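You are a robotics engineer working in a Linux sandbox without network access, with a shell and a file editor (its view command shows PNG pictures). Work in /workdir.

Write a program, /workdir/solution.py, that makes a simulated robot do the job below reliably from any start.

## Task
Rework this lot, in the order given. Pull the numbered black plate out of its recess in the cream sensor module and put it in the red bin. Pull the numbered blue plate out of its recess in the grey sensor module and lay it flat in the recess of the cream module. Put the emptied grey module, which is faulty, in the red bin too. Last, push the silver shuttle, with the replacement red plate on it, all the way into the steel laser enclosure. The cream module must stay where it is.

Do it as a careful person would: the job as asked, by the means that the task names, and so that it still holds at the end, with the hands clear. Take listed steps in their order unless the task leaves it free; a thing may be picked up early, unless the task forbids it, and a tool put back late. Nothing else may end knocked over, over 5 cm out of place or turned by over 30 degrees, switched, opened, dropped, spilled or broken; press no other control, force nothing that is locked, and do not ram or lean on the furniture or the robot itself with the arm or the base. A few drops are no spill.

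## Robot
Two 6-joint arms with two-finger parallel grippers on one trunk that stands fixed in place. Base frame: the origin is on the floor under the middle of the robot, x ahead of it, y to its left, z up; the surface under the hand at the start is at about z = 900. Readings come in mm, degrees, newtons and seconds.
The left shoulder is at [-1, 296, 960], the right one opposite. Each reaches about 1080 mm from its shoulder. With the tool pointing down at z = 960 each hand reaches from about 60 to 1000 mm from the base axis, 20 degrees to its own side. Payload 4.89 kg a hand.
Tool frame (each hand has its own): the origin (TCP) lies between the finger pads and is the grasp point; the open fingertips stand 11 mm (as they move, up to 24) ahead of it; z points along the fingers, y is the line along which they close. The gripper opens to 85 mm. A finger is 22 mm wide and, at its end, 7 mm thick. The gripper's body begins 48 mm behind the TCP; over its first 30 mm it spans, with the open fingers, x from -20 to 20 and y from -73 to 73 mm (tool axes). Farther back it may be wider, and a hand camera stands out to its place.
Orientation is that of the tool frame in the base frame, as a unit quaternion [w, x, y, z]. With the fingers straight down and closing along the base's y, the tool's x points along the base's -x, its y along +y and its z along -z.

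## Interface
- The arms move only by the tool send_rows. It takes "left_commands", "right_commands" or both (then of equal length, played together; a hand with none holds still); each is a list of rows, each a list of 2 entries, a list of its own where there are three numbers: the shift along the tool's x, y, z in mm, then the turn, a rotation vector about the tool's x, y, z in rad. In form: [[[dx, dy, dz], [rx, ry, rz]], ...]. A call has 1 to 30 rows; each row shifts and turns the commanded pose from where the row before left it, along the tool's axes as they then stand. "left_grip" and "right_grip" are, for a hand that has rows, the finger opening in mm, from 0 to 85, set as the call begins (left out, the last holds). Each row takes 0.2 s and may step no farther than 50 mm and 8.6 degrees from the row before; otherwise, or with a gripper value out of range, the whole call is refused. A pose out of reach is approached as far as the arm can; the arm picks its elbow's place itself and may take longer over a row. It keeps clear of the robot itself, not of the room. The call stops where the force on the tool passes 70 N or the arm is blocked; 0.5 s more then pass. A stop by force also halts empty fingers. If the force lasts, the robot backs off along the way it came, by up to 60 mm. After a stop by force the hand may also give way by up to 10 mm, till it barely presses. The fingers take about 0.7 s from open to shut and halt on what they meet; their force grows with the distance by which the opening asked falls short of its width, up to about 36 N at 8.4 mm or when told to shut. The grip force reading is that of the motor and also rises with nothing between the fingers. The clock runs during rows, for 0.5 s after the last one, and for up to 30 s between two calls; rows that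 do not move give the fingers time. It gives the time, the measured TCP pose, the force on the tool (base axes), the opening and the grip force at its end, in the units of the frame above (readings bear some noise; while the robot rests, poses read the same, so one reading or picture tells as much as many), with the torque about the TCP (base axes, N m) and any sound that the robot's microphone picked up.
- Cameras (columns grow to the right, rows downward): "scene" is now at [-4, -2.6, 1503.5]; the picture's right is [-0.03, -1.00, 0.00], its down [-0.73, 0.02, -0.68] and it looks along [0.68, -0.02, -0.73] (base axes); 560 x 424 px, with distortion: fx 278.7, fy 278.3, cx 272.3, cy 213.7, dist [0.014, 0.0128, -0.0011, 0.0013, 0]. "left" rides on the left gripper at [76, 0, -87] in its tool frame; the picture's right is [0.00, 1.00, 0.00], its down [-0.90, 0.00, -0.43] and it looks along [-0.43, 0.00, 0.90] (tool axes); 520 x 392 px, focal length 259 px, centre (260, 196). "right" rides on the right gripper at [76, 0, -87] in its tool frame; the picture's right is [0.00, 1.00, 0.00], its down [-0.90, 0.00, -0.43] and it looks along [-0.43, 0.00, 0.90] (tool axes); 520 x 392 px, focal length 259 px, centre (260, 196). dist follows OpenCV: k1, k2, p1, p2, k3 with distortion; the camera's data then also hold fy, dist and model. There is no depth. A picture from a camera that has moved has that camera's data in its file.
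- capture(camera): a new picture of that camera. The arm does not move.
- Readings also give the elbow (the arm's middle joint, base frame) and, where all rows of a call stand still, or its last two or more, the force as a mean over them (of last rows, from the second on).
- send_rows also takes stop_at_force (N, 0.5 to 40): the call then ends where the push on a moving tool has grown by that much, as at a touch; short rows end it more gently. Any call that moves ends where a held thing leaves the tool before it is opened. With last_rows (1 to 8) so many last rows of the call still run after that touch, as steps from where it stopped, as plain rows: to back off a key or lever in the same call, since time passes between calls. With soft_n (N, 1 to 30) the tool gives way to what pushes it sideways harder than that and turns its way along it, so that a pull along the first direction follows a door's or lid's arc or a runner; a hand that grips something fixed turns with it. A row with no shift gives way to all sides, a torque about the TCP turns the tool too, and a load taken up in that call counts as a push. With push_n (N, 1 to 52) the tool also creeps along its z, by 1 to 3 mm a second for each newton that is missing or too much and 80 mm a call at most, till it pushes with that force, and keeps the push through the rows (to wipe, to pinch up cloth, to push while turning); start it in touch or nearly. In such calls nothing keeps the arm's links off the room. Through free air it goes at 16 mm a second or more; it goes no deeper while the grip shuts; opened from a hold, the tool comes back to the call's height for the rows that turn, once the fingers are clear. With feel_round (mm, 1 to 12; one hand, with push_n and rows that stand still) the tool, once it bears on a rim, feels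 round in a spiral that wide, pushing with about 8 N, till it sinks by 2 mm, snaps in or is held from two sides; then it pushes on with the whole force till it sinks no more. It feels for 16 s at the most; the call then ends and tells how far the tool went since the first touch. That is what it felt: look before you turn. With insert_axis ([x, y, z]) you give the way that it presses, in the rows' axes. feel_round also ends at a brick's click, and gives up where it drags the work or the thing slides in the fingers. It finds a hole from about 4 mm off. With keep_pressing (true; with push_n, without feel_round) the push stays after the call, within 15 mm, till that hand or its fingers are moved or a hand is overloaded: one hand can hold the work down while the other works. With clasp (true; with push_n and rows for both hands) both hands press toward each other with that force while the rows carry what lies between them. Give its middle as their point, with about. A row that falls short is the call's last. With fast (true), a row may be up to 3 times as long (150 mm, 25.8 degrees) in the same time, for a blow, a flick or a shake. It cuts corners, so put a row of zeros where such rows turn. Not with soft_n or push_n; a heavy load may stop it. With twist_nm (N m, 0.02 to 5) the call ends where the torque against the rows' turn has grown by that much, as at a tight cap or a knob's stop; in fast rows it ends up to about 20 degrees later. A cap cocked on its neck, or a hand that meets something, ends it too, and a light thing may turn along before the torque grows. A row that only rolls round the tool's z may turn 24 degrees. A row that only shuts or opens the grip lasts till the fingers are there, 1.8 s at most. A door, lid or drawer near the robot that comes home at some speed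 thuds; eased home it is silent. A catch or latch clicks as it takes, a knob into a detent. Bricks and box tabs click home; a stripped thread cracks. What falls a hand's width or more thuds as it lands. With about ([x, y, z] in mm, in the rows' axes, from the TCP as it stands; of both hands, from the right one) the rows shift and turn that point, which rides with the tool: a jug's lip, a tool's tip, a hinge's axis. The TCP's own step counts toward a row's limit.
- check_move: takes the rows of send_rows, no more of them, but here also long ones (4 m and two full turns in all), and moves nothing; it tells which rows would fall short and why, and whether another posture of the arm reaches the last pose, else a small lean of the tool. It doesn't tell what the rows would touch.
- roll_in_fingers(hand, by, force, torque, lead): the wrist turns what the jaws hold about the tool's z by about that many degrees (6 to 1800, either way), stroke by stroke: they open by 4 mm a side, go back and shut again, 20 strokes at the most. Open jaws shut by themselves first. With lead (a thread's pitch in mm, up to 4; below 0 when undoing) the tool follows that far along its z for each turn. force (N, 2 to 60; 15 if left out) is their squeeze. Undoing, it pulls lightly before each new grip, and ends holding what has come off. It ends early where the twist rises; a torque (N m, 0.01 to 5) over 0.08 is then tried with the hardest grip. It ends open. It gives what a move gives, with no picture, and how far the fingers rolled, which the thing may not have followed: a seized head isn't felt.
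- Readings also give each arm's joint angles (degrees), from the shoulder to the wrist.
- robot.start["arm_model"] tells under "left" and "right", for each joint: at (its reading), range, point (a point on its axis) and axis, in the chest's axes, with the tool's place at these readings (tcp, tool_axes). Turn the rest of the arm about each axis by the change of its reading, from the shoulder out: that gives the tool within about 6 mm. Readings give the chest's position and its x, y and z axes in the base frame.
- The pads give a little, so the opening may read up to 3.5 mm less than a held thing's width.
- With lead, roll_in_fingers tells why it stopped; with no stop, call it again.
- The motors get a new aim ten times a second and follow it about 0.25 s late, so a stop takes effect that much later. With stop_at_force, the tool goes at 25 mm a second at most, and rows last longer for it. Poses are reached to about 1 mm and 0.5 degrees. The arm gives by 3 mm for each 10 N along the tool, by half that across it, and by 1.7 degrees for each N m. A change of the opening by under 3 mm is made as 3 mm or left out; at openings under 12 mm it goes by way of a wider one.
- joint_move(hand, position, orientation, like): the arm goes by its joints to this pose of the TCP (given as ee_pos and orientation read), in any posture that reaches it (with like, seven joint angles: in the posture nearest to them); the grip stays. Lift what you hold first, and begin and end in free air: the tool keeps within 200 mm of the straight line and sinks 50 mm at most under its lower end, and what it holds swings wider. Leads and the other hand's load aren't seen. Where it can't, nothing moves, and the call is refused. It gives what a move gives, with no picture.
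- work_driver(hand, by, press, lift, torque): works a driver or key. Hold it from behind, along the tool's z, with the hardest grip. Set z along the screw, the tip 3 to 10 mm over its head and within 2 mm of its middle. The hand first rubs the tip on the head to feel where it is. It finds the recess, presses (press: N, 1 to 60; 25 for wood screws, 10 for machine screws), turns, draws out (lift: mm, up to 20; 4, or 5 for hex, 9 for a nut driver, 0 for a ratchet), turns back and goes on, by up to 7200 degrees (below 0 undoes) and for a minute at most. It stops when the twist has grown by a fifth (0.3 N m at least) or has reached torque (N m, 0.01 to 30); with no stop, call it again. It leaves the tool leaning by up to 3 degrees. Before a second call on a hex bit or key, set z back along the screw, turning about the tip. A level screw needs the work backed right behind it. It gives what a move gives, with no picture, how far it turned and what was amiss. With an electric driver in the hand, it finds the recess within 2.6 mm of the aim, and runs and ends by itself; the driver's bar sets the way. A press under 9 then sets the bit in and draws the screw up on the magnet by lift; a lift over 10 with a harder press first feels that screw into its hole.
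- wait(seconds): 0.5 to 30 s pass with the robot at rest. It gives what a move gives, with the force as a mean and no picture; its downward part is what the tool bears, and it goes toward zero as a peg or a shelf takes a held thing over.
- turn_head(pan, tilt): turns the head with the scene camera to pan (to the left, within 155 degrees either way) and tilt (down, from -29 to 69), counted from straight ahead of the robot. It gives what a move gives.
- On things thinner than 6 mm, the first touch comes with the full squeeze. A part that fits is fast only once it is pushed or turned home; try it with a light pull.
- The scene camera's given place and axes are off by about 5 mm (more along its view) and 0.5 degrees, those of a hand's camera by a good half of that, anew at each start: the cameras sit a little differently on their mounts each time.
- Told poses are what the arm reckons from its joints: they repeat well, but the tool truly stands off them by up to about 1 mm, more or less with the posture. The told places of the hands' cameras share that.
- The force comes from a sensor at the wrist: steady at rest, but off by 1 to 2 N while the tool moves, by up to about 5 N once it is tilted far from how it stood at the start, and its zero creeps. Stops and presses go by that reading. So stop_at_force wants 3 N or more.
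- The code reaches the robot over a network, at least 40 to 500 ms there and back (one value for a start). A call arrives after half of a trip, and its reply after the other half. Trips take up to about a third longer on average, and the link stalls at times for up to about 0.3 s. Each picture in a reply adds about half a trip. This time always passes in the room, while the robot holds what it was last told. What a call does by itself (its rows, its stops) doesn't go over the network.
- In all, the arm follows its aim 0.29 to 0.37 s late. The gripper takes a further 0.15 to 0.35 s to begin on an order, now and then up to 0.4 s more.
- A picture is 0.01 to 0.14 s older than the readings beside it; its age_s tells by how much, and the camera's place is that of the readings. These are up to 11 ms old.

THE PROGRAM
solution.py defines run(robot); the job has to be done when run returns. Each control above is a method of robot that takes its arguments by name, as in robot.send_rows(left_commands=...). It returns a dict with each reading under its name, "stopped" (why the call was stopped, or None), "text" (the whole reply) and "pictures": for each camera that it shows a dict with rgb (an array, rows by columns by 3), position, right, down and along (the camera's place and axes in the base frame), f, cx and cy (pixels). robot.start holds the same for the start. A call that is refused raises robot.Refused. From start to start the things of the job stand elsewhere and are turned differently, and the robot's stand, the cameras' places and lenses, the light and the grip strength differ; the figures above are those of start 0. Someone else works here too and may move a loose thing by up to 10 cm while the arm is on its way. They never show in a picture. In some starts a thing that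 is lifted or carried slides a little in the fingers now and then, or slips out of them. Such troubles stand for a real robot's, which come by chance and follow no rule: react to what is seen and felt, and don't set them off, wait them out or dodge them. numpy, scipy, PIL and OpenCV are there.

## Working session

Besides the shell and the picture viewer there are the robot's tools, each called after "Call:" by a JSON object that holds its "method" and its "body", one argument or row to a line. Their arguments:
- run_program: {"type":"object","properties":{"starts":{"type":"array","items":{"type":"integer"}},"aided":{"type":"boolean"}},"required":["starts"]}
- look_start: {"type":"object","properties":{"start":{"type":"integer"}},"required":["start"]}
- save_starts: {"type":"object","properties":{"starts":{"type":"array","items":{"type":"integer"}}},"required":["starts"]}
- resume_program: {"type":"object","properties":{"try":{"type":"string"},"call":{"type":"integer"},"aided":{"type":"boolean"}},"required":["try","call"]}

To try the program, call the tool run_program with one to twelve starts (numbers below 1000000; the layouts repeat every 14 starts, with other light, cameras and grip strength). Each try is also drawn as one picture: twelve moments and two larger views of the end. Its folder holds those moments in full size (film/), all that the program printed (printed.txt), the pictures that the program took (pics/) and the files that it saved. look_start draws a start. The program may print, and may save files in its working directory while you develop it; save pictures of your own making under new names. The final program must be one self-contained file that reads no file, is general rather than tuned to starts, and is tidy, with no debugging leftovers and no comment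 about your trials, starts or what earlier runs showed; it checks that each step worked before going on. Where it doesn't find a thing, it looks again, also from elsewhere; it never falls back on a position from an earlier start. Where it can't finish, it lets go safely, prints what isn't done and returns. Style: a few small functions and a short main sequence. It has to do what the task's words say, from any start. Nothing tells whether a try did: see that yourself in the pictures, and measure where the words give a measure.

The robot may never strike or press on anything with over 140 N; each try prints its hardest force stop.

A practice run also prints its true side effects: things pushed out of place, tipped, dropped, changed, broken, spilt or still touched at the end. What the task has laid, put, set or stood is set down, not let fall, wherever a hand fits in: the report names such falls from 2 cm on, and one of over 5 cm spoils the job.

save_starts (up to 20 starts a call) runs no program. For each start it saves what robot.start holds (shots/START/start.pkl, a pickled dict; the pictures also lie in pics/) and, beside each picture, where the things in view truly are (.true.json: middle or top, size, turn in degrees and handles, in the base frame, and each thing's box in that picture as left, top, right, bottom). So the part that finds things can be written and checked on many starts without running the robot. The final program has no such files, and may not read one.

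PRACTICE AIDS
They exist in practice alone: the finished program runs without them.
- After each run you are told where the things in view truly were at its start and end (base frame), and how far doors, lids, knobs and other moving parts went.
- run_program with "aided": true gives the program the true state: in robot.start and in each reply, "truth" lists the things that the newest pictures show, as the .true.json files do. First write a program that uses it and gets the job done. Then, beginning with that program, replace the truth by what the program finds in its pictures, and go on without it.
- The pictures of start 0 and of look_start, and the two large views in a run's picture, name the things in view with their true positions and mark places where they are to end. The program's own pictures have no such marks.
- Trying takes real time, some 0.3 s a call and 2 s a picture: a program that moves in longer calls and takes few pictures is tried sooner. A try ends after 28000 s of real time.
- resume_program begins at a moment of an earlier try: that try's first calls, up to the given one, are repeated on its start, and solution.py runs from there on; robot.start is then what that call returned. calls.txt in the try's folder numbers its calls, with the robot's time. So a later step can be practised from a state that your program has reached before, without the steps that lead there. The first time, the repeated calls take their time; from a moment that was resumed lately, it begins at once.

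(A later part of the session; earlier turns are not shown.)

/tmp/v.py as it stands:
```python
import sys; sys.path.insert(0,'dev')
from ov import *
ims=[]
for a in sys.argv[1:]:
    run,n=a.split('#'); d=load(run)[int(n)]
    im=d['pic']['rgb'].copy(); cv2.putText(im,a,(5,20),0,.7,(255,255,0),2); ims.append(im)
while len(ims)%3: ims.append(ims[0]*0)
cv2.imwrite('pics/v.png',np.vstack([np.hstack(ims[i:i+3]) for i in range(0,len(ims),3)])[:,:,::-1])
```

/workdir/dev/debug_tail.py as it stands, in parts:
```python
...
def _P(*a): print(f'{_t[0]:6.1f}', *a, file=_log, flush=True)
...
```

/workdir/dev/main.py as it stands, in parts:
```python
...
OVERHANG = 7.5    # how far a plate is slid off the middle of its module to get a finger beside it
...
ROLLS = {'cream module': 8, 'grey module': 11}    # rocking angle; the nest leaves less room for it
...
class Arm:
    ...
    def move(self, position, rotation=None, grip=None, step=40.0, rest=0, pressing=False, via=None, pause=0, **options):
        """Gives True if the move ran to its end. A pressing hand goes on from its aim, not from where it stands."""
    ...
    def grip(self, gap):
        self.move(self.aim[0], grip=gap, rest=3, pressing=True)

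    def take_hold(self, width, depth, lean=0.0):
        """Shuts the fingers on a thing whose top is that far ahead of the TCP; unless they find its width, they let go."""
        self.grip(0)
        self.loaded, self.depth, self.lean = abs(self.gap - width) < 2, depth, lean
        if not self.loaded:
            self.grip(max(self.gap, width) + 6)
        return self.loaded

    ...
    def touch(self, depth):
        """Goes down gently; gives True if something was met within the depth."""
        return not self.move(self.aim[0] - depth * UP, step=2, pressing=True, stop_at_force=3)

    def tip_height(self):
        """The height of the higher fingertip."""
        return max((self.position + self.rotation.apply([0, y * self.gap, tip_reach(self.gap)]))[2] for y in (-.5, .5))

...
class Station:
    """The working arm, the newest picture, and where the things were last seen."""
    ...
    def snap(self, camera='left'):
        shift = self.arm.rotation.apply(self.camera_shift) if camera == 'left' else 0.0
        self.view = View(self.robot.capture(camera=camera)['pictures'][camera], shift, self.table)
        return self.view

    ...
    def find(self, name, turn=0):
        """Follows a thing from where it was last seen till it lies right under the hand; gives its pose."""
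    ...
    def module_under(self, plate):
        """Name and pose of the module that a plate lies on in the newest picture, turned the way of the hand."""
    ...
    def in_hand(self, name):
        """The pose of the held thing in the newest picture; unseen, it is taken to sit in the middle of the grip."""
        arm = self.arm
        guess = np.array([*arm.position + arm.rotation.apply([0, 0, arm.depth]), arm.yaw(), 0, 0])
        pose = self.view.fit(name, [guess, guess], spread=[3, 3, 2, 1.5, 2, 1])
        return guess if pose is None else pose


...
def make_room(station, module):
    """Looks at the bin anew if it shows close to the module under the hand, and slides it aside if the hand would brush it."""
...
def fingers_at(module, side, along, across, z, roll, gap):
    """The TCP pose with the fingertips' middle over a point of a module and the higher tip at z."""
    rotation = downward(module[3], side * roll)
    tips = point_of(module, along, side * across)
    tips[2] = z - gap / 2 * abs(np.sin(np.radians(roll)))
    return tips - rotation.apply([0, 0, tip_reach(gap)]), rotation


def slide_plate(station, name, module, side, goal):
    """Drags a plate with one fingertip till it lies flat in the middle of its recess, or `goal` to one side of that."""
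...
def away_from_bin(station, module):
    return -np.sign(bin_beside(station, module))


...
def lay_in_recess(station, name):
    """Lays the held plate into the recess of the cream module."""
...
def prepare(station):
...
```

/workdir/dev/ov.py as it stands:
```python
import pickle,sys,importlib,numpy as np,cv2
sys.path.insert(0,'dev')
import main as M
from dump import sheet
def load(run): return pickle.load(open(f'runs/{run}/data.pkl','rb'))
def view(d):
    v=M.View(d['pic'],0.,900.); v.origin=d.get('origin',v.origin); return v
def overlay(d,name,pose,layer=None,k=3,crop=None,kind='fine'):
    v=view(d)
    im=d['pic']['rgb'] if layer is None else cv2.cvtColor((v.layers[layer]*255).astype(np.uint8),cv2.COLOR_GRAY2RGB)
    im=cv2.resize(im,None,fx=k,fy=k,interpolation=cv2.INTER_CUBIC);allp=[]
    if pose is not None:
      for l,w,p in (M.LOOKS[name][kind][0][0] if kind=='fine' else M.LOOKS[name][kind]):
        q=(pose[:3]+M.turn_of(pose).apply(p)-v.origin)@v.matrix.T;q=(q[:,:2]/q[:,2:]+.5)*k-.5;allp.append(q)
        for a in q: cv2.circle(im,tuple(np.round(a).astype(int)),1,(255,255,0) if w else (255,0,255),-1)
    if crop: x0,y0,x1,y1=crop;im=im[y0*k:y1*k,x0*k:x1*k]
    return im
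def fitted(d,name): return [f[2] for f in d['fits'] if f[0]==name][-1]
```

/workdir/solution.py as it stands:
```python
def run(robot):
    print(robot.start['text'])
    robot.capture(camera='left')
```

View /workdir/pics/v2.png

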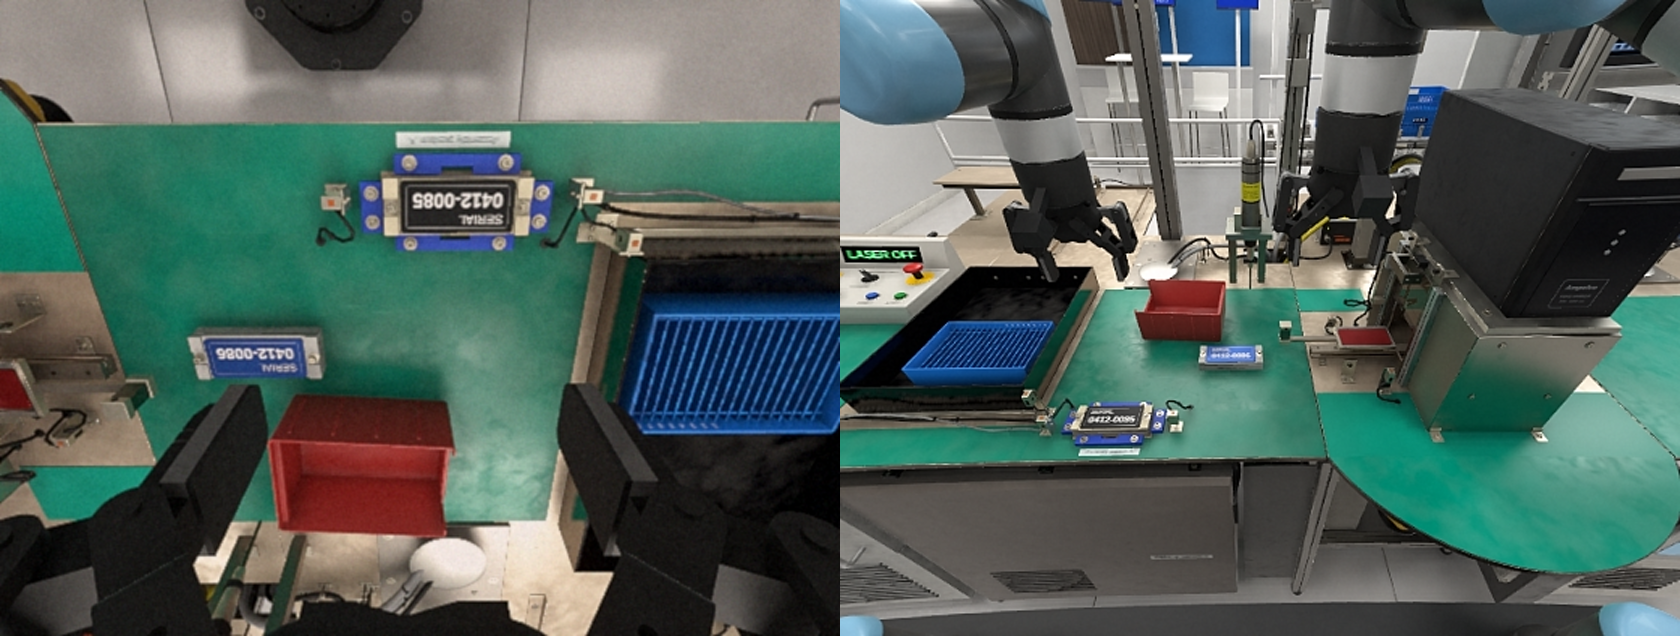

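```bash
cd /workdir && python - <<'EOF'
import pickle,glob,numpy as np
seen={}
for f in sorted(glob.glob('runs/0[23]*_start*/data.pkl'))[::7][:40]:
    try: D=pickle.load(open(f,'rb'))
    except Exception as e: continue
    box=cream=None
    for d in D:
        for t in d.get('truth') or []:
            if t['name']=='black feed box': box=t
            if t['name']=='recess of the cream module' and cream is None: cream=t
            seen.setdefault(t['name'],t)
    if box and cream: print(f, np.subtract(box['centre'],cream.get('centre') or cream['top']), box.get('size'), box['yaw'])
for k,v in seen.items(): print(k,{a:b for a,b in v.items() if a!='box'})
EOF
```

```text
runs/020_start101/data.pkl [255. 336.  13.] [335.0, 434.0, 74.0] -90.0
runs/025_start112/data.pkl [254. 336.  13.] [335.0, 434.0, 74.0] -90.0
runs/025_start119/data.pkl [254. 336.  13.] [335.0, 434.0, 74.0] -90.0
runs/029_start129/data.pkl [254. 336.  13.] [335.0, 434.0, 74.0] -90.0
runs/033_start139/data.pkl [254. 336.  13.] [335.0, 434.0, 74.0] -90.0
runs/035_start140/data.pkl [253. 336.  13.] [335.0, 434.0, 74.0] -90.0
runs/037_start142/data.pkl [256. 338.  13.] [335.0, 434.0, 74.0] -90.0
marked plate {'name': 'marked plate', 'centre': [503.0, 218.0, 901.0], 'size': [110.0, 50.0, 3.0], 'yaw': -100.0, 'tilt': 0, 'foot_top_z': [900.0, 903.0]}
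reject bin {'name': 'reject bin', 'centre': [785.0, 136.0, 945.0], 'size': [140.0, 200.0, 90.0], 'yaw': 19.0, 'tilt': 0, 'foot_top_z': [900.0, 990.0], 'handles': [[817.0, 44.0, 945.0]]}
recess of the cream module {'name': 'recess of the cream module', 'top': [424.0, 251.0, 922.0], 'size': [114.0, 54.0], 'yaw': -90.0}
sensor module {'name': 'sensor module', 'centre': [590.0, 30.0, 913.0], 'size': [142.0, 54.0, 27.0], 'yaw': -90.0, 'tilt': 0, 'foot_top_z': [900.0, 927.0]}
marking shuttle {'name': 'marking shuttle', 'centre': [611.0, -234.0, 948.0], 'handles': [[611.0, -91.0, 975.0]], 'moves': 'slides', 'axis': [0.0, 1.0, 0.0], 'now': 150.0, 'shut_open': [0.0, 150.0]}
right lid screw of the cream module {'name': 'right lid screw of the cream module', 'centre': [424.0, 187.0, 928.0], 'moves': 'turns', 'axis': [0.0, 0.0, -1.0], 'pivot': [424.0, 187.0, 926.0], 'now': 0.0, 'shut_open': [0.0, 1800.0]}
left lid screw of the cream module {'name': 'left lid screw of the cream module', 'centre': [424.0, 315.0, 928.0], 'moves': 'turns', 'axis': [0.0, 0.0, -1.0], 'pivot': [424.0, 315.0, 926.0], 'now': 0.0, 'shut_open': [0.0, 1800.0]}
blue slotted tray {'name': 'blue slotted tray', 'centre': [597.0, 567.0, 930.0], 'size': [240.0, 150.0, 56.0], 'yaw': -90.0, 'tilt': 0, 'foot_top_z': [902.0, 958.0]}
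laser shutter {'name': 'laser shutter', 'centre': [614.0, -331.0, 1098.0], 'handles': [[622.0, -307.0, 1126.0]], 'moves': 'slides', 'axis': [0.0, 0.0, 1.0], 'now': 99.2, 'shut_open': [0.0, 100.0]}
black feed box {'name': 'black feed box', 'centre': [679.0, 587.0, 935.0], 'size': [335.0, 434.0, 74.0], 'yaw': -90.0, 'tilt': 0, 'foot_top_z': [898.0, 972.0]}
left lid screw of the grey module {'name': 'left lid screw of the grey module', 'centre': [590.0, 94.0, 930.0], 'moves': 'turns', 'axis': [0.0, 0.0, -1.0], 'pivot': [590.0, 94.0, 928.0], 'now': 0.0, 'shut_open': [0.0, 1800.0]}
blank plate {'name': 'blank plate', 'centre': [610.0, -270.0, 955.0], 'size': [110.0, 50.0, 3.0], 'yaw': -90.0, 'tilt': 0, 'foot_top_z': [954.0, 957.0]}
electric screwdriver {'name': 'electric screwdriver', 'centre': [875.0, -69.0, 1102.0], 'size': [44.0, 44.0, 395.0], 'yaw': -90.0, 'tilt': 0, 'foot_top_z': [904.0, 1299.0]}
right lid screw of the grey module {'name': 'right lid screw of the grey module', 'centre': [590.0, -84.0, 930.0], 'moves': 'turns', 'axis': [0.0, 0.0, -1.0], 'pivot': [590.0, -84.0, 928.0], 'now': 0.0, 'shut_open': [0.0, 1800.0]}
screwdriver cord {'name': 'screwdriver cord', 'centre': [1038.0, -86.0, 1226.0], 'corners': [[1157.0, -136.0, 1500.0], [872.0, -17.0, 1317.0], [872.0, -17.0, 1317.0], [1157.0, -136.0, 1500.0]], 'top_z': 1500.0}
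```

```bash
cd /workdir && python dev/short.py 041_start100{0,1,2,3,4,5,6,7,8,9} 041_start1011 | cut -c1-190; grep -h "hold True" runs/041_start10*/log.txt | awk '{print $5,$7}' | tr '\n' ';'
```

```text
## 041_start1000
33 BIN 805,261,178
40 AT black #6 [474, 201, 925, 90] s0.69
61 AT black #10 [468, 201, 924, -90] s0.69 | h49.9 | SLIP [598 266 973]
93 AT black #14 [549, 235, 901, 91] s0.58 | push_clear
118 AT black #16 [561, 166, 903, 92] s0.51 | push_clear
143 AT black #18 [565, 123, 901, 93] s0.65 | h49.9 | foot 0.19
186 AT black #22 [806, 261, 905, -92] s0.57 | lies_in_bin
193 AT blue  #24 [640, -20, 926, 90] s0.65
215 AT blue  #28 [633, -20, 926, -90] s0.70 | h49.6
253 AT blue  #32 [474, 201, 924, -90] s0.59 | lies_in_recess
267 AT grey  #35 [640, -20, 927, -89] s0.79 | h53.9 | take_module | foot 1.0
296 AT grey  #39 [807, 261, 933, -2] s0.72 | lies_in_bin
296 push_shuttle
327 withdraw
## 041_start1001
32 BIN 702,278,257
42 AT black #6 [474, 300, 924, 90] s0.63
60 AT black #10 [467, 301, 925, -90] s0.65 | h50.0 | foot 1.0
100 AT black #14 [702, 279, 906, -13] s0.48 | lies_in_bin
107 AT blue  #16 [640, 78, 927, 90] s0.60
125 AT blue  #20 [633, 80, 927, -90] s0.60 | h49.6
160 AT blue  #24 [475, 302, 926, -90] s0.56 | lies_in_recess
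178 AT grey  #28 [640, 80, 928, -90] s0.75 | h54.1 | take_module | foot 1.0
207 AT grey  #32 [703, 279, 935, -104] s0.73 | lies_in_bin
207 push_shuttle
235 withdraw
## 041_start1002
29 BIN 618,240,49
35 AT black #6 [425, 252, 924, 90] s0.64
67 AT black #11 [418, 253, 925, -90] s0.67 | h50.1 | SLIP [447 274 974]
105 AT black #16 [446, 273, 924, 12] s0.65 | h49.1 | foot 1.0 | SLIP [621 237 994]
140 AT black #20 [603, 210, 904, 90] s0.89 | lies_in_bin
152 AT blue  #22 [590, 31, 927, 90] s0.62
176 AT blue  #26 [582, 32, 927, -90] s0.72 | h49.7
227 AT blue  #32 [425, 254, 924, -90] s0.58 | lies_in_recess
243 AT grey  #35 [591, 31, 928, -90] s0.74 | h54.0 | take_module | foot 1.0
272 AT grey  #39 [618, 241, 935, 49] s0.74 | lies_in_bin
272 push_shuttle
302 withdraw
## 041_start1003
33 BIN 631,260,347
38 AT black #6 [424, 252, 925, 90] s0.55
65 AT black #11 [418, 252, 925, -90] s0.56 | h49.9 | foot 0.99
111 AT black #16 [632, 260, 906, -103] s0.49 | lies_in_bin
119 AT blue  #18 [590, 31, 927, 90] s0.53
141 AT blue  #22 [582, 32, 927, -90] s0.58 | h49.9
178 AT blue  #26 [424, 252, 924, -90] s0.48 | lies_in_recess
192 AT grey  #29 [590, 31, 929, -90] s0.74 | h53.8 | take_module | SLIP [556 125 984]
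210 AT grey  #32 [561, 116, 928, -14] s0.71 | h53.8 | take_module | foot 1.0
236 AT grey  #36 [631, 260, 935, -13] s0.66 | lies_in_bin
236 push_shuttle
267 withdraw
## 041_start1004
35 BIN 738,218,193
44 AT black #6 [424, 250, 925, 89] s0.57
78 AT black #11 [417, 251, 925, -91] s0.55 | h50.1 | foot 1.0
124 AT black #15 [737, 218, 907, -77] s0.46 | lies_in_bin
136 AT blue  #18 [590, 29, 928, 89] s0.50
163 AT blue  #22 [583, 30, 928, -91] s0.54 | h50.1
217 AT blue  #27 [424, 251, 925, -91] s0.47 | lies_in_recess
234 AT grey  #30 [590, 30, 930, -91] s0.74 | h54.0 | take_module | foot 0.99
267 AT grey  #34 [739, 218, 936, 12] s0.66 | lies_in_bin
267 push_shuttle
302 withdraw
## 041_start1005
34 BIN 756,158,308
37 AT black #5 [424, 200, 924, 90] s0.69
56 AT black #9 [418, 200, 924, -90] s0.69 | h50.0 | foot 1.0
97 AT black #13 [756, 157, 906, 39] s0.51 | lies_in_bin
104 AT blue  #15 [590, -20, 927, 90] s0.65
123 AT blue  #19 [583, -20, 927, -90] s0.67 | h49.6
158 AT blue  #23 [426, 200, 925, -90] s0.59 | lies_in_recess
170 AT grey  #26 [590, -20, 928, -90] s0.81 | h54.0 | take_module | foot 1.0
197 AT grey  #30 [757, 157, 934, -51] s0.77 | lies_in_bin
197 push_shuttle
226 withdraw
## 041_start1006
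31 BIN 750,285,223
39 AT black #6 [473, 251, 924, 90] s0.63
62 AT black #10 [465, 253, 924, -90] s0.68 | h50.2 | foot 0.98 | SLIP [750 284 938]
97 AT black #14 [749, 286, 904, 133] s0.48 | lies_in_bin
106 AT blue  #16 [639, 30, 926, 90] s0.63
130 AT blue  #20 [631, 30, 926, -90] s0.66 | h49.8
170 AT blue  #24 [472, 252, 924, -90] s0.53 | lies_in_recess
186 AT grey  #27 [639, 30, 927, -90] s0.77 | h54.0 | take_module | foot 0.92
215 AT grey  #31 [751, 286, 934, 44] s0.74 | lies_in_bin
215 push_shuttle
246 withdraw
## 041_start1007
32 BIN 705,285,156
39 AT black #5 [476, 251, 924, 90] s0.58
65 AT black #10 [466, 251, 924, -90] s0.58 | h50.0 | SLIP [474 252 975]
93 BIN 732,287,156
98 AT black #15 [466, 252, 924, -87] s0.62 | h0.0!932.3 | rock_out=F
135 AT black #20 [492, 250, 924, 89] s0.60
163 AT black #25 [472, 251, 924, -91] s0.61 | h50.0 | foot 0.99
216 AT black #31 [734, 286, 905, -114] s0.48 | lies_in_bin
227 AT blue  #34 [641, 31, 926, 90] s0.54
249 AT blue  #38 [632, 31, 926, -90] s0.56 | h50.0
288 AT blue  #42 [477, 251, 924, -90] s0.49 | lies_in_recess
301 AT grey  #45 [641, 31, 928, -90] s0.76 | h54.0 | take_module | foot 1.0
329 AT grey  #49 [734, 286, 935, -25] s0.68 | lies_in_bin
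329 push_shuttle
360 withdraw
## 041_start1008
32 BIN 747,214,274
40 AT black #6 [425, 201, 925, 90] s0.74
59 AT black #10 [418, 201, 924, -90] s0.70 | h49.9 | foot 1.0
98 AT black #14 [747, 215, 906, 4, 0, 6] s0.49 | lies_in_bin
106 AT blue  #16 [590, -20, 926, 90] s0.68
131 AT blue  #21 [584, -20, 927, -90] s0.72 | h49.6
167 AT blue  #25 [424, 201, 925, -90] s0.66 | lies_in_recess
179 AT grey  #28 [590, -20, 928, -90] s0.78 | h54.1 | take_module | SLIP [636 -2 984]
199 AT grey  #32 [621, -8, 928, 126] s0.79 | h54.1 | take_module | foot 1.0
228 AT grey  #36 [749, 215, 935, -86] s0.74 | lies_in_bin
228 push_shuttle
257 withdraw
## 041_start1009
36 BIN 755,273,26
40 AT black #5 [424, 251, 924, 90] s0.59
64 AT black #9 [417, 252, 924, -90] s0.58 | h50.0 | foot 0.97
109 AT black #13 [754, 273, 905, -64] s0.52 | lies_in_bin
118 AT blue  #15 [590, 30, 926, 90] s0.56
144 AT blue  #19 [583, 32, 926, -90] s0.59 | h49.6
186 AT blue  #23 [425, 252, 924, -90] s0.51 | lies_in_recess
204 AT grey  #26 [590, 31, 928, -90] s0.75 | h54.0 | take_module | foot 1.0
236 AT grey  #30 [757, 274, 934, 26] s0.70 | lies_in_bin
236 push_shuttle
269 withdraw
## 041_start1011
29 BIN 784,135,109
37 AT black #6 [425, 250, 924, 90] s0.65
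56 AT black #10 [417, 251, 924, -90] s0.67 | h49.9 | SLIP [424 250 973]
80 AT black #13 [424, 250, 924, -88] s0.64
98 AT black #17 [418, 250, 924, -89] s0.60 | h49.9 | SLIP [714 298 973]
129 AT black #21 [687, 283, 902, 21] s0.60 | push_clear
151 AT black #23 [684, 291, 901, 21] s0.61 | h49.9 | SLIP [687 292 951]
175 AT black #25 [687, 291, 902, 21, -1, 4] s0.58 | h49.9 | foot 0.94 | SLIP [774 168 1033]
212 AT black #31 [772, 281, 901, 37] s0.56 | push_clear
237 AT black #33 [813, 313, 901, 35] s0.56 | h49.9 | foot 0.91 | SLIP [787 136 955]
271 AT black #37 [792, 124, 905, 15] s0.51 | lies_in_bin
280 AT blue  #40 [590, 29, 926, 90] s0.57
302 AT blue  #45 [583, 30, 926, -90] s0.62 | h49.9
340 AT blue  #50 [424, 250, 924, -90] s0.52 | lies_in_recess
353 AT grey  #53 [591, 30, 928, -90] s0.76 | h53.9 | take_module | SLIP [591 29 984]
368 AT grey  #56 [591, 29, 928, -92] s0.75 | h53.9 | take_module | foot 1.0
392 AT grey  #60 [786, 135, 935, -71] s0.70 | lies_in_bin
392 push_shuttle
420 withdraw
49.9 921.0;49.9 901.0;49.6 922.4;53.9 911.4;50.0 922.6;49.6 924.0;54.1 912.6;50.1 921.9;49.1 925.1;49.7 923.4;54.0 911.3;49.9 921.9;49.9 924.3;53.8 914.2;53.8 913.1;50.1 922.9;50.1 924.8;54.0 913.8;50.0 921.8;49.6 923.7;54.0 912.0;50.2 921.4;49.8 923.2;54.0 911.6;50.0 921.3;50.0 921.6;50.0 923.8;54.0 912.3;49.9 921.4;49.6 923.2;54.1 912.6;54.1 912.0;50.0 921.5;49.6 923.5;54.0 911.5;49.7 928.0;50.0 901.4;50.0 923.6;49.9 922.0;49.9 922.6;49.9 901.3;49.9 901.4;49.9 901.5;49.9 924.4;53.9 912.5;53.9 912.3;
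```

```bash
cd /workdir && cat dev/build.sh; grep -n -B3 -A8 "rock_out 9" runs/041_start1007/log.txt | sed -n 14,40p; cat > dev/x_rock.py <<'EOF'

def rock_v(arm, module, lid, side, roll, tip):
    out = []
    def note(tag):
        l = arm.robot.last
        r = np.degrees(np.arcsin(arm.rotation.apply([0, 1, 0])[2]))
        out.append(f"{tag} F{l['left_ft_force'][0]:.0f},{l['left_ft_force'][2]:.0f} z{arm.tip_height() - lid0:.1f} g{arm.gap:.0f} r{r:.1f}")
    lid0 = lid
    def go(across, z, lean, gap=50, **options):
        arm.move(*fingers_at(module, side, 0, across, z, lean, gap), **options)
    go(6, lid + 6, roll, gap=56, rest=1)
    if not arm.touch(11) or arm.tip_height() > lid + 2.2:
        _P('=== no touch'); return False
    note('t')
    lid = arm.tip_height()
    arm.grip(46)
    up = 50 * np.sin(np.radians(tip))
    go(6, lid - .7 + up, -tip, pressing=True); note('up')
    go(-6, lid - .5 + up, -tip, step=5, pressing=True); note('drag')
    go(-6, lid - 1.5, -roll, rest=3, pressing=True); note('roll')
    if arm.take_hold(50, 13):
        note('hold')
        go(0, lid + 20, 0, step=10)
    _P('===', tip, ' | '.join(out))
    return arm.loaded

def _run(robot):
    st = Station(robot); prepare(st); name = 'black plate'
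    for i in range(8):
        try:
            st.find('bin') if i == 0 else None
            plate = st.find(name)
            base, module = st.module_under(plate)
            if base != 'cream module': _P('=== lost'); break
            side = away_from_bin(st, module)
            if i == 0: make_room(st, module)
            if not slide_plate(st, name, module, side, OVERHANG): _P('=== slide failed'); continue
            if rock_v(st.arm, module, st.places[name][2] - 3, side, ROLLS[base], (0, 2.5)[i % 2]):
                st.snap(); p = st.in_hand(name); _P('===   in hand depth', round(st.arm.position[2] - p[2], 1), 'tilt', p[4:])
                lay_in_recess(st, name)
        except Slipped:
            _P('=== slipped')
        except Unfinished as e:
            _P('===', e); break
EOF
sh dev/build.sh dev/x_rock.py; tail -5 solution.py
```

```text
cd /workdir && cat dev/main.py "$@" dev/debug_tail.py > solution.py && python -m pyflakes dev/main.py 2>/dev/null; python -c "import ast;ast.parse(open('/workdir/solution.py').read())"
53- 105.3 slide_plate black plate -1.0 7.5
54- 109.3   #17 fit black plate [466.9 251.7 925.2 -86.6  -0.1  -0.6] score 0.73 0.73 
55- 109.3 slide_plate -> True
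56: 109.3 rock_out 922.1764870293036 -1.0 8
57- 112.7     stop touch  [467.0 251.9 937.0] gap 56.3 F [-0.1, -0.8, 1.0]
58- 125.2     hold False gap 0.0 tip 932.3
59- 125.2 rock_out -> False
60- 129.8   #18 fit bin [733.2 285.8 989.8 155.5   0.0   0.0] score 0.79 0.61 
61- 133.1   #19 fit black plate None score 0.48 0.11 
62- 133.1   #19 fit black plate [492.7 250.1 923.5  88.7   0.2   1.3] score 0.62 0.58 0.46 0.11 
63- 135.5   #20 fit black plate [492.3 250.1 923.5  88.8   1.4  -0.6] score 0.60 
64- 135.5 lies_in_bin black plate
--
87- 177.2     stop touch  [458.4 250.8 941.1] gap 56.3 F [-0.1, -0.4, 1.2]
88- 180.7   #28 fit black plate [469.4 252.1 924.8 -91.6  -0.3  -0.3] score 0.75 0.75 
89- 180.7 slide_plate -> True
90: 180.7 rock_out 921.8055403858431 -1.0 8
91- 184.2     stop touch  [468.8 251.8 937.2] gap 56.3 F [-0.4, -0.5, 0.7]
92- 192.4     hold True gap 50.0 tip 921.6
93- 193.8 rock_out -> True
94- 193.8 put_in_bin black plate
95- 193.8 beside_bin black plate
96- 197.0   #29 foot 0.99 [ 1.4  1.2  0.0 -0.2] hand [577.3 369.5 973.8]
97- 197.0   #29 fit black plate [ 579.0  369.7  961.8 -114.4   -0.2   -2.6] score 0.75 0.75 
98- 205.3     stop touch  [732.8 285.2 925.2] gap 50.0 F [-0.5, -0.1, 0.9]
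--
131- 249.2 slide_plate blue plate -1.0 7.5
_run = run
def run(robot):
    try: _run(_Spy(robot))
    except Exception: _P(_tb.format_exc()); raise
    finally: _pk.dump(_data, open('data.pkl', 'wb'))
```

Call:
{"method": "run_program", "body": {
  "starts": [1010,170,171],
  "aided": true
}}

```text
start 1010: the program ran to its end; ended at 255 s after 160 calls; force stops 0; side effects: none; picture: runs/045_start1010/film.png
truly, at the start (base frame, mm): marked plate middle [425.0, 251.0, 923.0], turned -90.0 degrees; reject bin middle [727.0, 149.0, 945.0], turned 176.0 degrees; marked plate middle [590.0, 30.0, 925.0], turned -90.0 degrees; recess of the cream module top [425.0, 251.0, 922.0], turned -90.0 degrees; sensor module middle [590.0, 30.0, 913.0], turned -90.0 degrees; marking shuttle middle [611.0, -234.0, 948.0], slid to 150.0 (shut 0.0, open 150.0); sensor module middle [425.0, 251.0, 911.0], turned -90.0 degrees; laser shutter middle [614.0, -331.0, 1098.0], slid to 99.2 (shut 0.0, open 100.0); right lid screw of the cream module middle [425.0, 187.0, 928.0], turned to 0.0 degrees (shut 0.0, open 1800.0); blank plate middle [610.0, -270.0, 955.0], turned -90.0 degrees
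truly, at the end (base frame, mm): reject bin middle [727.0, 149.0, 945.0], turned 177.0 degrees; marked plate middle [425.0, 252.0, 923.0], turned -90.0 degrees; recess of the cream module top [426.0, 251.0, 922.0], turned -90.0 degrees; sensor module middle [726.0, 148.0, 920.0], turned -94.0 degrees; marking shuttle middle [611.0, -384.0, 948.0], slid to -0.0 (shut 0.0, open 150.0); sensor module middle [426.0, 251.0, 911.0], turned -90.0 degrees; laser shutter middle [614.0, -331.0, 1098.0], slid to 99.2 (shut 0.0, open 100.0); electric screwdriver middle [875.0, -19.0, 1102.0], turned -90.0 degrees
truly, parts that move: marking shuttle slides from 0 (shut) to 150 (open) mm: 150 at the start, -0 to 150 on the way, -0 at the end; laser shutter slides from 0 (shut) to 100 (open) mm: 99.2 at the start, 99.2 to 99.2 on the way, 99.2 at the end; right lid screw of the cream module turns from 0 (shut) to 1800 (open) degrees: 0 at the start, 0 to 0 on the way, 0 at the end; left lid screw of the cream module turns from 0 (shut) to 1800 (open) degrees: 0 at the start, 0 to 0 on the way, 0 at the end; left lid screw of the grey module turns from 0 (shut) to 1800 (open) degrees: 0 at the start, 0 to 0 on the way, 0 at the end; right lid screw of the grey module turns from 0 (shut) to 1800 (open) degrees: 0 at the start, 0 to 0 on the way, 0 at the end

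start 170: the program ran to its end; ended at 239 s after 148 calls; force stops 0; side effects: module was dropped, not set down; sensor module was let fall 7 cm into its place; picture: runs/045_start170/film.png
truly, at the start (base frame, mm): marked plate middle [425.0, 251.0, 923.0], turned -90.0 degrees; reject bin middle [727.0, 149.0, 945.0], turned 176.0 degrees; marked plate middle [590.0, 30.0, 925.0], turned -90.0 degrees; recess of the cream module top [425.0, 251.0, 922.0], turned -90.0 degrees; sensor module middle [590.0, 30.0, 913.0], turned -90.0 degrees; marking shuttle middle [611.0, -234.0, 948.0], slid to 150.0 (shut 0.0, open 150.0); sensor module middle [425.0, 251.0, 911.0], turned -90.0 degrees; laser shutter middle [614.0, -331.0, 1098.0], slid to 99.2 (shut 0.0, open 100.0); left lid screw of the cream module middle [425.0, 315.0, 928.0], turned to 0.0 degrees (shut 0.0, open 1800.0); right lid screw of the cream module middle [425.0, 187.0, 928.0], turned to 0.0 degrees (shut 0.0, open 1800.0); blank plate middle [610.0, -270.0, 955.0], turned -90.0 degrees; blue slotted tray middle [597.0, 567.0, 930.0], turned -90.0 degrees
truly, at the end (base frame, mm): marked plate middle [727.0, 152.0, 905.0], turned -4.0 degrees; reject bin middle [727.0, 149.0, 945.0], turned 176.0 degrees; marked plate middle [425.0, 251.0, 923.0], turned -90.0 degrees; recess of the cream module top [424.0, 251.0, 922.0], turned -90.0 degrees; sensor module middle [674.0, 12.0, 927.0], turned -11.0 degrees; marking shuttle middle [611.0, -234.0, 948.0], slid to 150.0 (shut 0.0, open 150.0); sensor module middle [424.0, 251.0, 911.0], turned -90.0 degrees; right lid screw of the cream module middle [424.0, 187.0, 928.0], turned to 0.0 degrees (shut 0.0,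 open 1800.0); laser shutter middle [614.0, -331.0, 1098.0], slid to 99.2 (shut 0.0, open 100.0); electric screwdriver middle [875.0, -19.0, 1102.0], turned -90.0 degrees
truly, parts that move: marking shuttle slides from 0 (shut) to 150 (open) mm: 150 at the start, 150 to 150 on the way, 150 at the end; laser shutter slides from 0 (shut) to 100 (open) mm: 99.2 at the start, 99.2 to 99.2 on the way, 99.2 at the end; left lid screw of the cream module turns from 0 (shut) to 1800 (open) degrees: 0 at the start, 0 to 0 on the way, 0 at the end; right lid screw of the cream module turns from 0 (shut) to 1800 (open) degrees: 0 at the start, 0 to 0 on the way, 0 at the end; left lid screw of the grey module turns from 0 (shut) to 1800 (open) degrees: 0 at the start, 0 to 0 on the way, 0 at the end; right lid screw of the grey module turns from 0 (shut) to 1800 (open) degrees: 0 at the start, 0 to 0 on the way, 0 at the end
Stopped: the grey module was not found. Not done: grey module into the bin; shuttle into the enclosure.

start 171: the program ran to its end; ended at 285 s after 155 calls; force stops 0; side effects: none; picture: runs/045_start171/film.png
truly, at the start (base frame, mm): marked plate middle [425.0, 251.0, 923.0], turned -90.0 degrees; reject bin middle [785.0, 136.0, 945.0], turned 19.0 degrees; marked plate middle [590.0, 30.0, 925.0], turned -90.0 degrees; recess of the cream module top [425.0, 251.0, 922.0], turned -90.0 degrees; sensor module middle [590.0, 30.0, 913.0], turned -90.0 degrees; marking shuttle middle [611.0, -234.0, 948.0], slid to 150.0 (shut 0.0, open 150.0); sensor module middle [425.0, 251.0, 911.0], turned -90.0 degrees; laser shutter middle [614.0, -331.0, 1098.0], slid to 99.2 (shut 0.0, open 100.0); right lid screw of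 the cream module middle [425.0, 187.0, 928.0], turned to 0.0 degrees (shut 0.0, open 1800.0); blank plate middle [610.0, -270.0, 955.0], turned -90.0 degrees
truly, at the end (base frame, mm): reject bin middle [785.0, 136.0, 945.0], turned 19.0 degrees; marked plate middle [425.0, 250.0, 923.0], turned -90.0 degrees; recess of the cream module top [424.0, 251.0, 922.0], turned -90.0 degrees; sensor module middle [786.0, 136.0, 920.0], turned -71.0 degrees; marking shuttle middle [611.0, -384.0, 948.0], slid to -0.0 (shut 0.0, open 150.0); sensor module middle [424.0, 251.0, 911.0], turned -90.0 degrees; laser shutter middle [614.0, -331.0, 1098.0], slid to 99.2 (shut 0.0, open 100.0); electric screwdriver middle [875.0, -19.0, 1102.0], turned -90.0 degrees
truly, parts that move: marking shuttle slides from 0 (shut) to 150 (open) mm: 150 at the start, -0 to 150 on the way, -0 at the end; laser shutter slides from 0 (shut) to 100 (open) mm: 99.2 at the start, 99.2 to 99.2 on the way, 99.2 at the end; right lid screw of the cream module turns from 0 (shut) to 1800 (open) degrees: 0 at the start, 0 to 0 on the way, 0 at the end; left lid screw of the cream module turns from 0 (shut) to 1800 (open) degrees: 0 at the start, 0 to 0 on the way, 0 at the end; left lid screw of the grey module turns from 0 (shut) to 1800 (open) degrees: 0 at the start, 0 to 0 on the way, 0 at the end; right lid screw of the grey module turns from 0 (shut) to 1800 (open) degrees: 0 at the start, 0 to 0 on the way, 0 at the end
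```

```bash
cd /workdir && python dev/short.py 045_start170 045_start1010 045_start171| cut -c1-190; sed -n '/take_module/,$p' runs/045_start170/log.txt | cut -c1-200
```

```text
## 045_start170
35 BIN 726,152,266
38 AT black #5 [424, 251, 925, 90] s0.63
57 AT black #9 [417, 252, 924, -90] s0.60 | h50.0 | foot 1.0 | SLIP [727 151 953]
90 AT black #13 [725, 151, 912, -4, 6, 14] s0.44 ERR[-2, -1, 6] | lies_in_bin
99 AT blue  #16 [590, 30, 928, 90] s0.55
122 AT blue  #21 [584, 30, 928, -90] s0.61 | h49.6
161 AT blue  #26 [425, 252, 925, -90] s0.51 | lies_in_recess
173 AT grey  #29 [590, 31, 929, -90] s0.74 | push_clear
191 AT grey  #31 [590, 18, 929, -90] s0.73 | h54.0 | take_module | foot 1.0 | SLIP [711 54 1045]
236 withdraw
## 045_start1010
33 BIN 727,150,267
36 AT black #4 [424, 251, 924, 90] s0.65
60 AT black #9 [417, 252, 924, -90] s0.63 | h50.0 | foot 1.0
99 AT black #13 [726, 150, 905, -3] s0.49 | lies_in_bin
105 AT blue  #15 [590, 31, 927, 90] s0.58
127 AT blue  #20 [583, 32, 926, -90] s0.58 | h50.0
165 AT blue  #25 [425, 252, 924, -90] s0.55 | lies_in_recess
177 AT grey  #28 [591, 32, 928, -90] s0.76 | push_clear
196 AT grey  #30 [591, 19, 928, -90] s0.75 | h54.0 | take_module | foot 1.0
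223 AT grey  #34 [726, 149, 934, -94] s0.75 | lies_in_bin
223 push_shuttle
251 withdraw
## 045_start171
35 BIN 784,135,109
45 AT black #6 [424, 250, 924, 90] s0.71
67 AT black #10 [417, 249, 924, -90] s0.71 | h49.9 | foot 0.96
114 AT black #14 [786, 135, 905, 18] s0.53 | lies_in_bin
125 AT blue  #17 [590, 29, 926, 90] s0.71
159 AT blue  #23 [583, 29, 926, -90] s0.70 | h49.9
206 AT blue  #28 [425, 250, 924, -90] s0.60 | lies_in_recess
220 AT grey  #31 [590, 29, 927, -90] s0.77 | h54.0 | take_module | foot 1.0
250 AT grey  #35 [786, 135, 934, -71] s0.74 | lies_in_bin
250 push_shuttle
281 withdraw
 173.4 take_module grey module 0
 173.4 push_clear grey module 0
 183.4     stop touch  [589.8 117.8 924.1] gap 0.0 F [-0.3, -0.1, 0.8]
 185.7 push_clear -> True
 185.7 take_module -> False
 189.4   #30 fit bin [726.3 150.2 989.8 266.3   0.0   0.0] score 0.72 0.68 err [-0.7  1.2 -0.2] yaw 0.3 tilt 0
 191.9   #31 fit grey module [589.9  17.6 928.6 -90.3   0.0   0.0] score 0.73 err [-0.1  0.6  2.1] yaw -0.3 tilt 0
 191.9 lies_in_bin grey module
 191.9 lies_in_bin -> False
 191.9 take_module grey module 0
 191.9 push_clear grey module 0
 191.9 push_clear -> False
 195.8   #32 fit grey module [589.5  18.1 929.1 -90.4   0.0   0.0] score 0.72 err [-0.5  1.1  2.6] yaw -0.4 tilt 0
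 199.9     hold True gap 54.0 tip 912.4
 199.9 take_module -> True
 199.9 put_in_bin grey module
 199.9 beside_bin grey module
 204.9   #33 foot 1.0 [-1.0  1.0  0.0  0.0] hand [ 701.5  -25.5 1044.5]
 204.9   #33 fit grey module [ 699.3  -25.1 1039.9   -3.5   -5.3   -0.6] score 0.58 0.58 err [-3.7  0.9  7.4] yaw 0.5 tilt 1
 207.0     stop stopped in row 6 (left hand): the held thing left the tool; the comman  [ 711.6   54.3 1045.6] gap 1.9 F [0.7, 0.0, 0.3]
 207.0 put_in_bin RAISED Slipped()
 209.3   #34 fit bin [726.7 151.6 989.8 266.3   0.0   0.0] score 0.71 0.68 err [-0.3  2.6 -0.2] yaw 0.3 tilt 0
 212.0   #35 fit grey module None score 0.36 
 212.0   #35 fit grey module None score 0.38 0.36 0.35 0.31 
 216.9   #37 fit grey module None score 0.38 
 216.9   #37 fit grey module None score 0.38 0.36 0.35 0.33 
 226.7   #39 fit grey module None score 0.42 
 226.7   #39 fit grey module None score 0.42 0.39 0.35 0.33 
 234.3   #41 fit grey module None score 0.39 
 234.3   #41 fit grey module None score 0.39 0.39 0.38 0.32 
 236.8 withdraw
```

```bash
cd /workdir && python - <<'EOF'
import pickle
D=pickle.load(open('runs/045_start170/data.pkl','rb')); print(len(D))
import subprocess
n=len(D)
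subprocess.run(['python','/tmp/v.py']+[f'045_start170#{i}' for i in range(n-9,n)])
EOF
```

```text
43
```

View /workdir/pics/v.png

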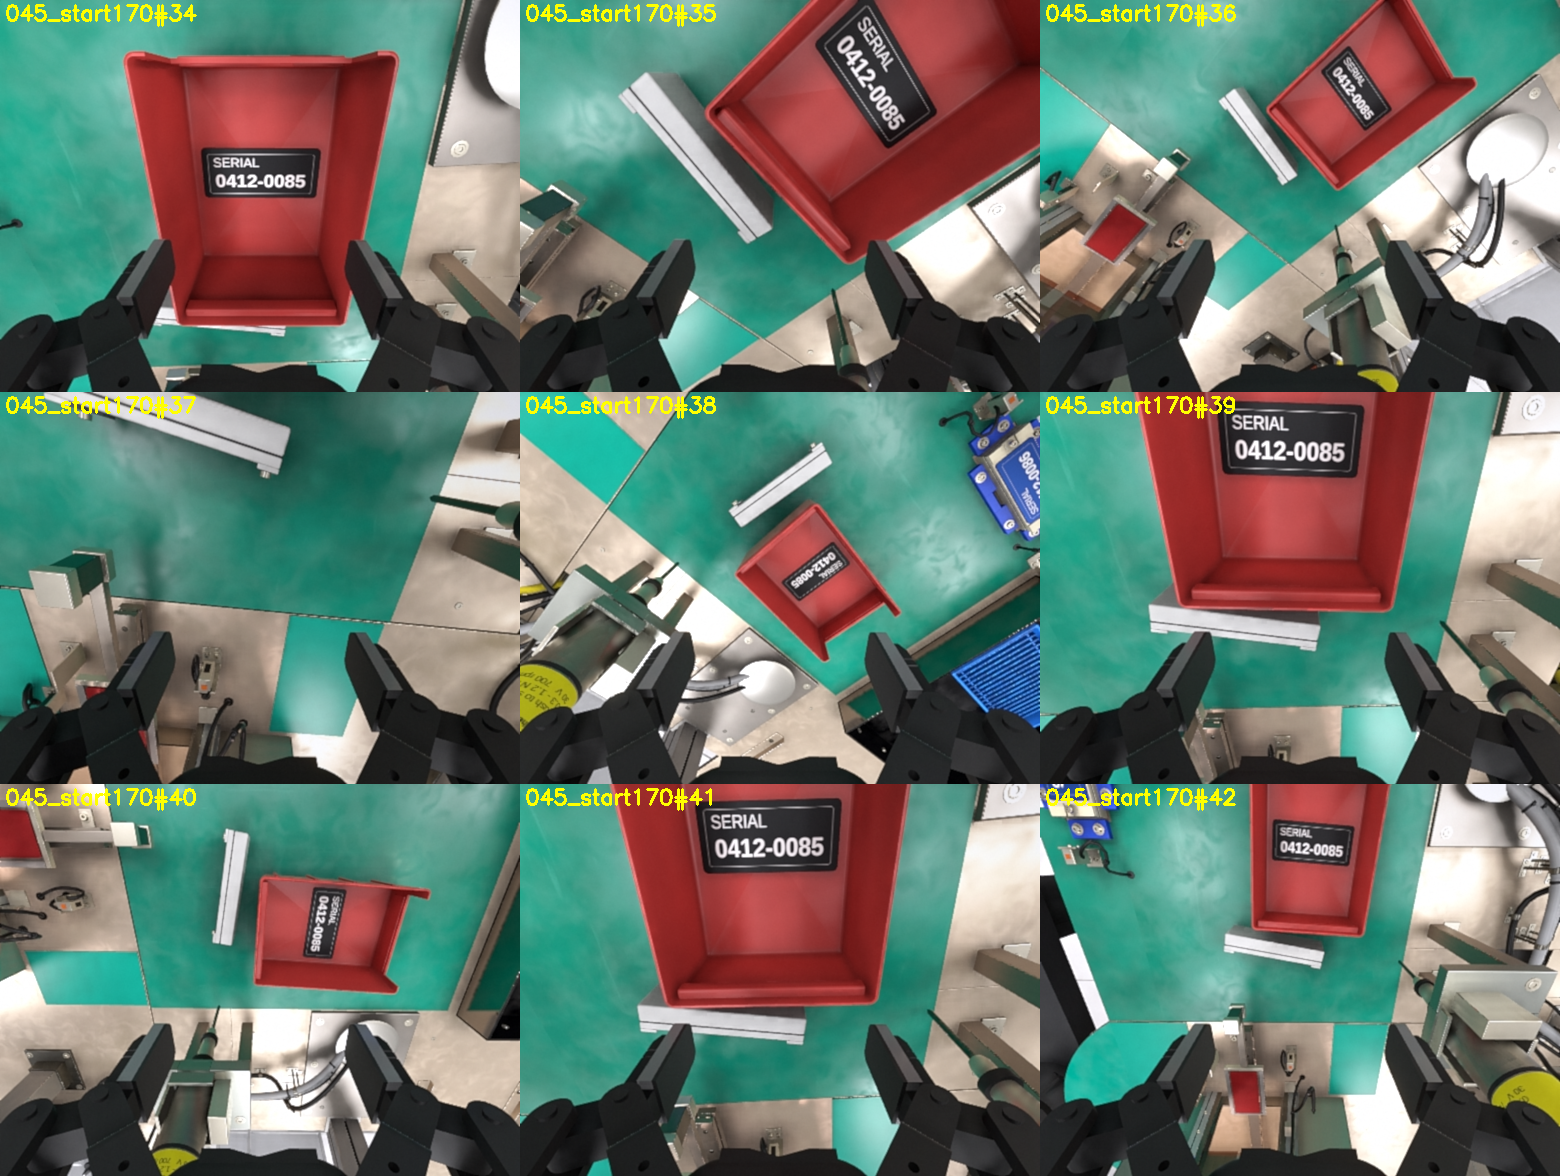

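```bash
cd /workdir && sed -i 's/^def _run(robot):/def run(robot):/' dev/x_rock.py && sh dev/build.sh dev/x_rock.py
```

```text
(no output)
```

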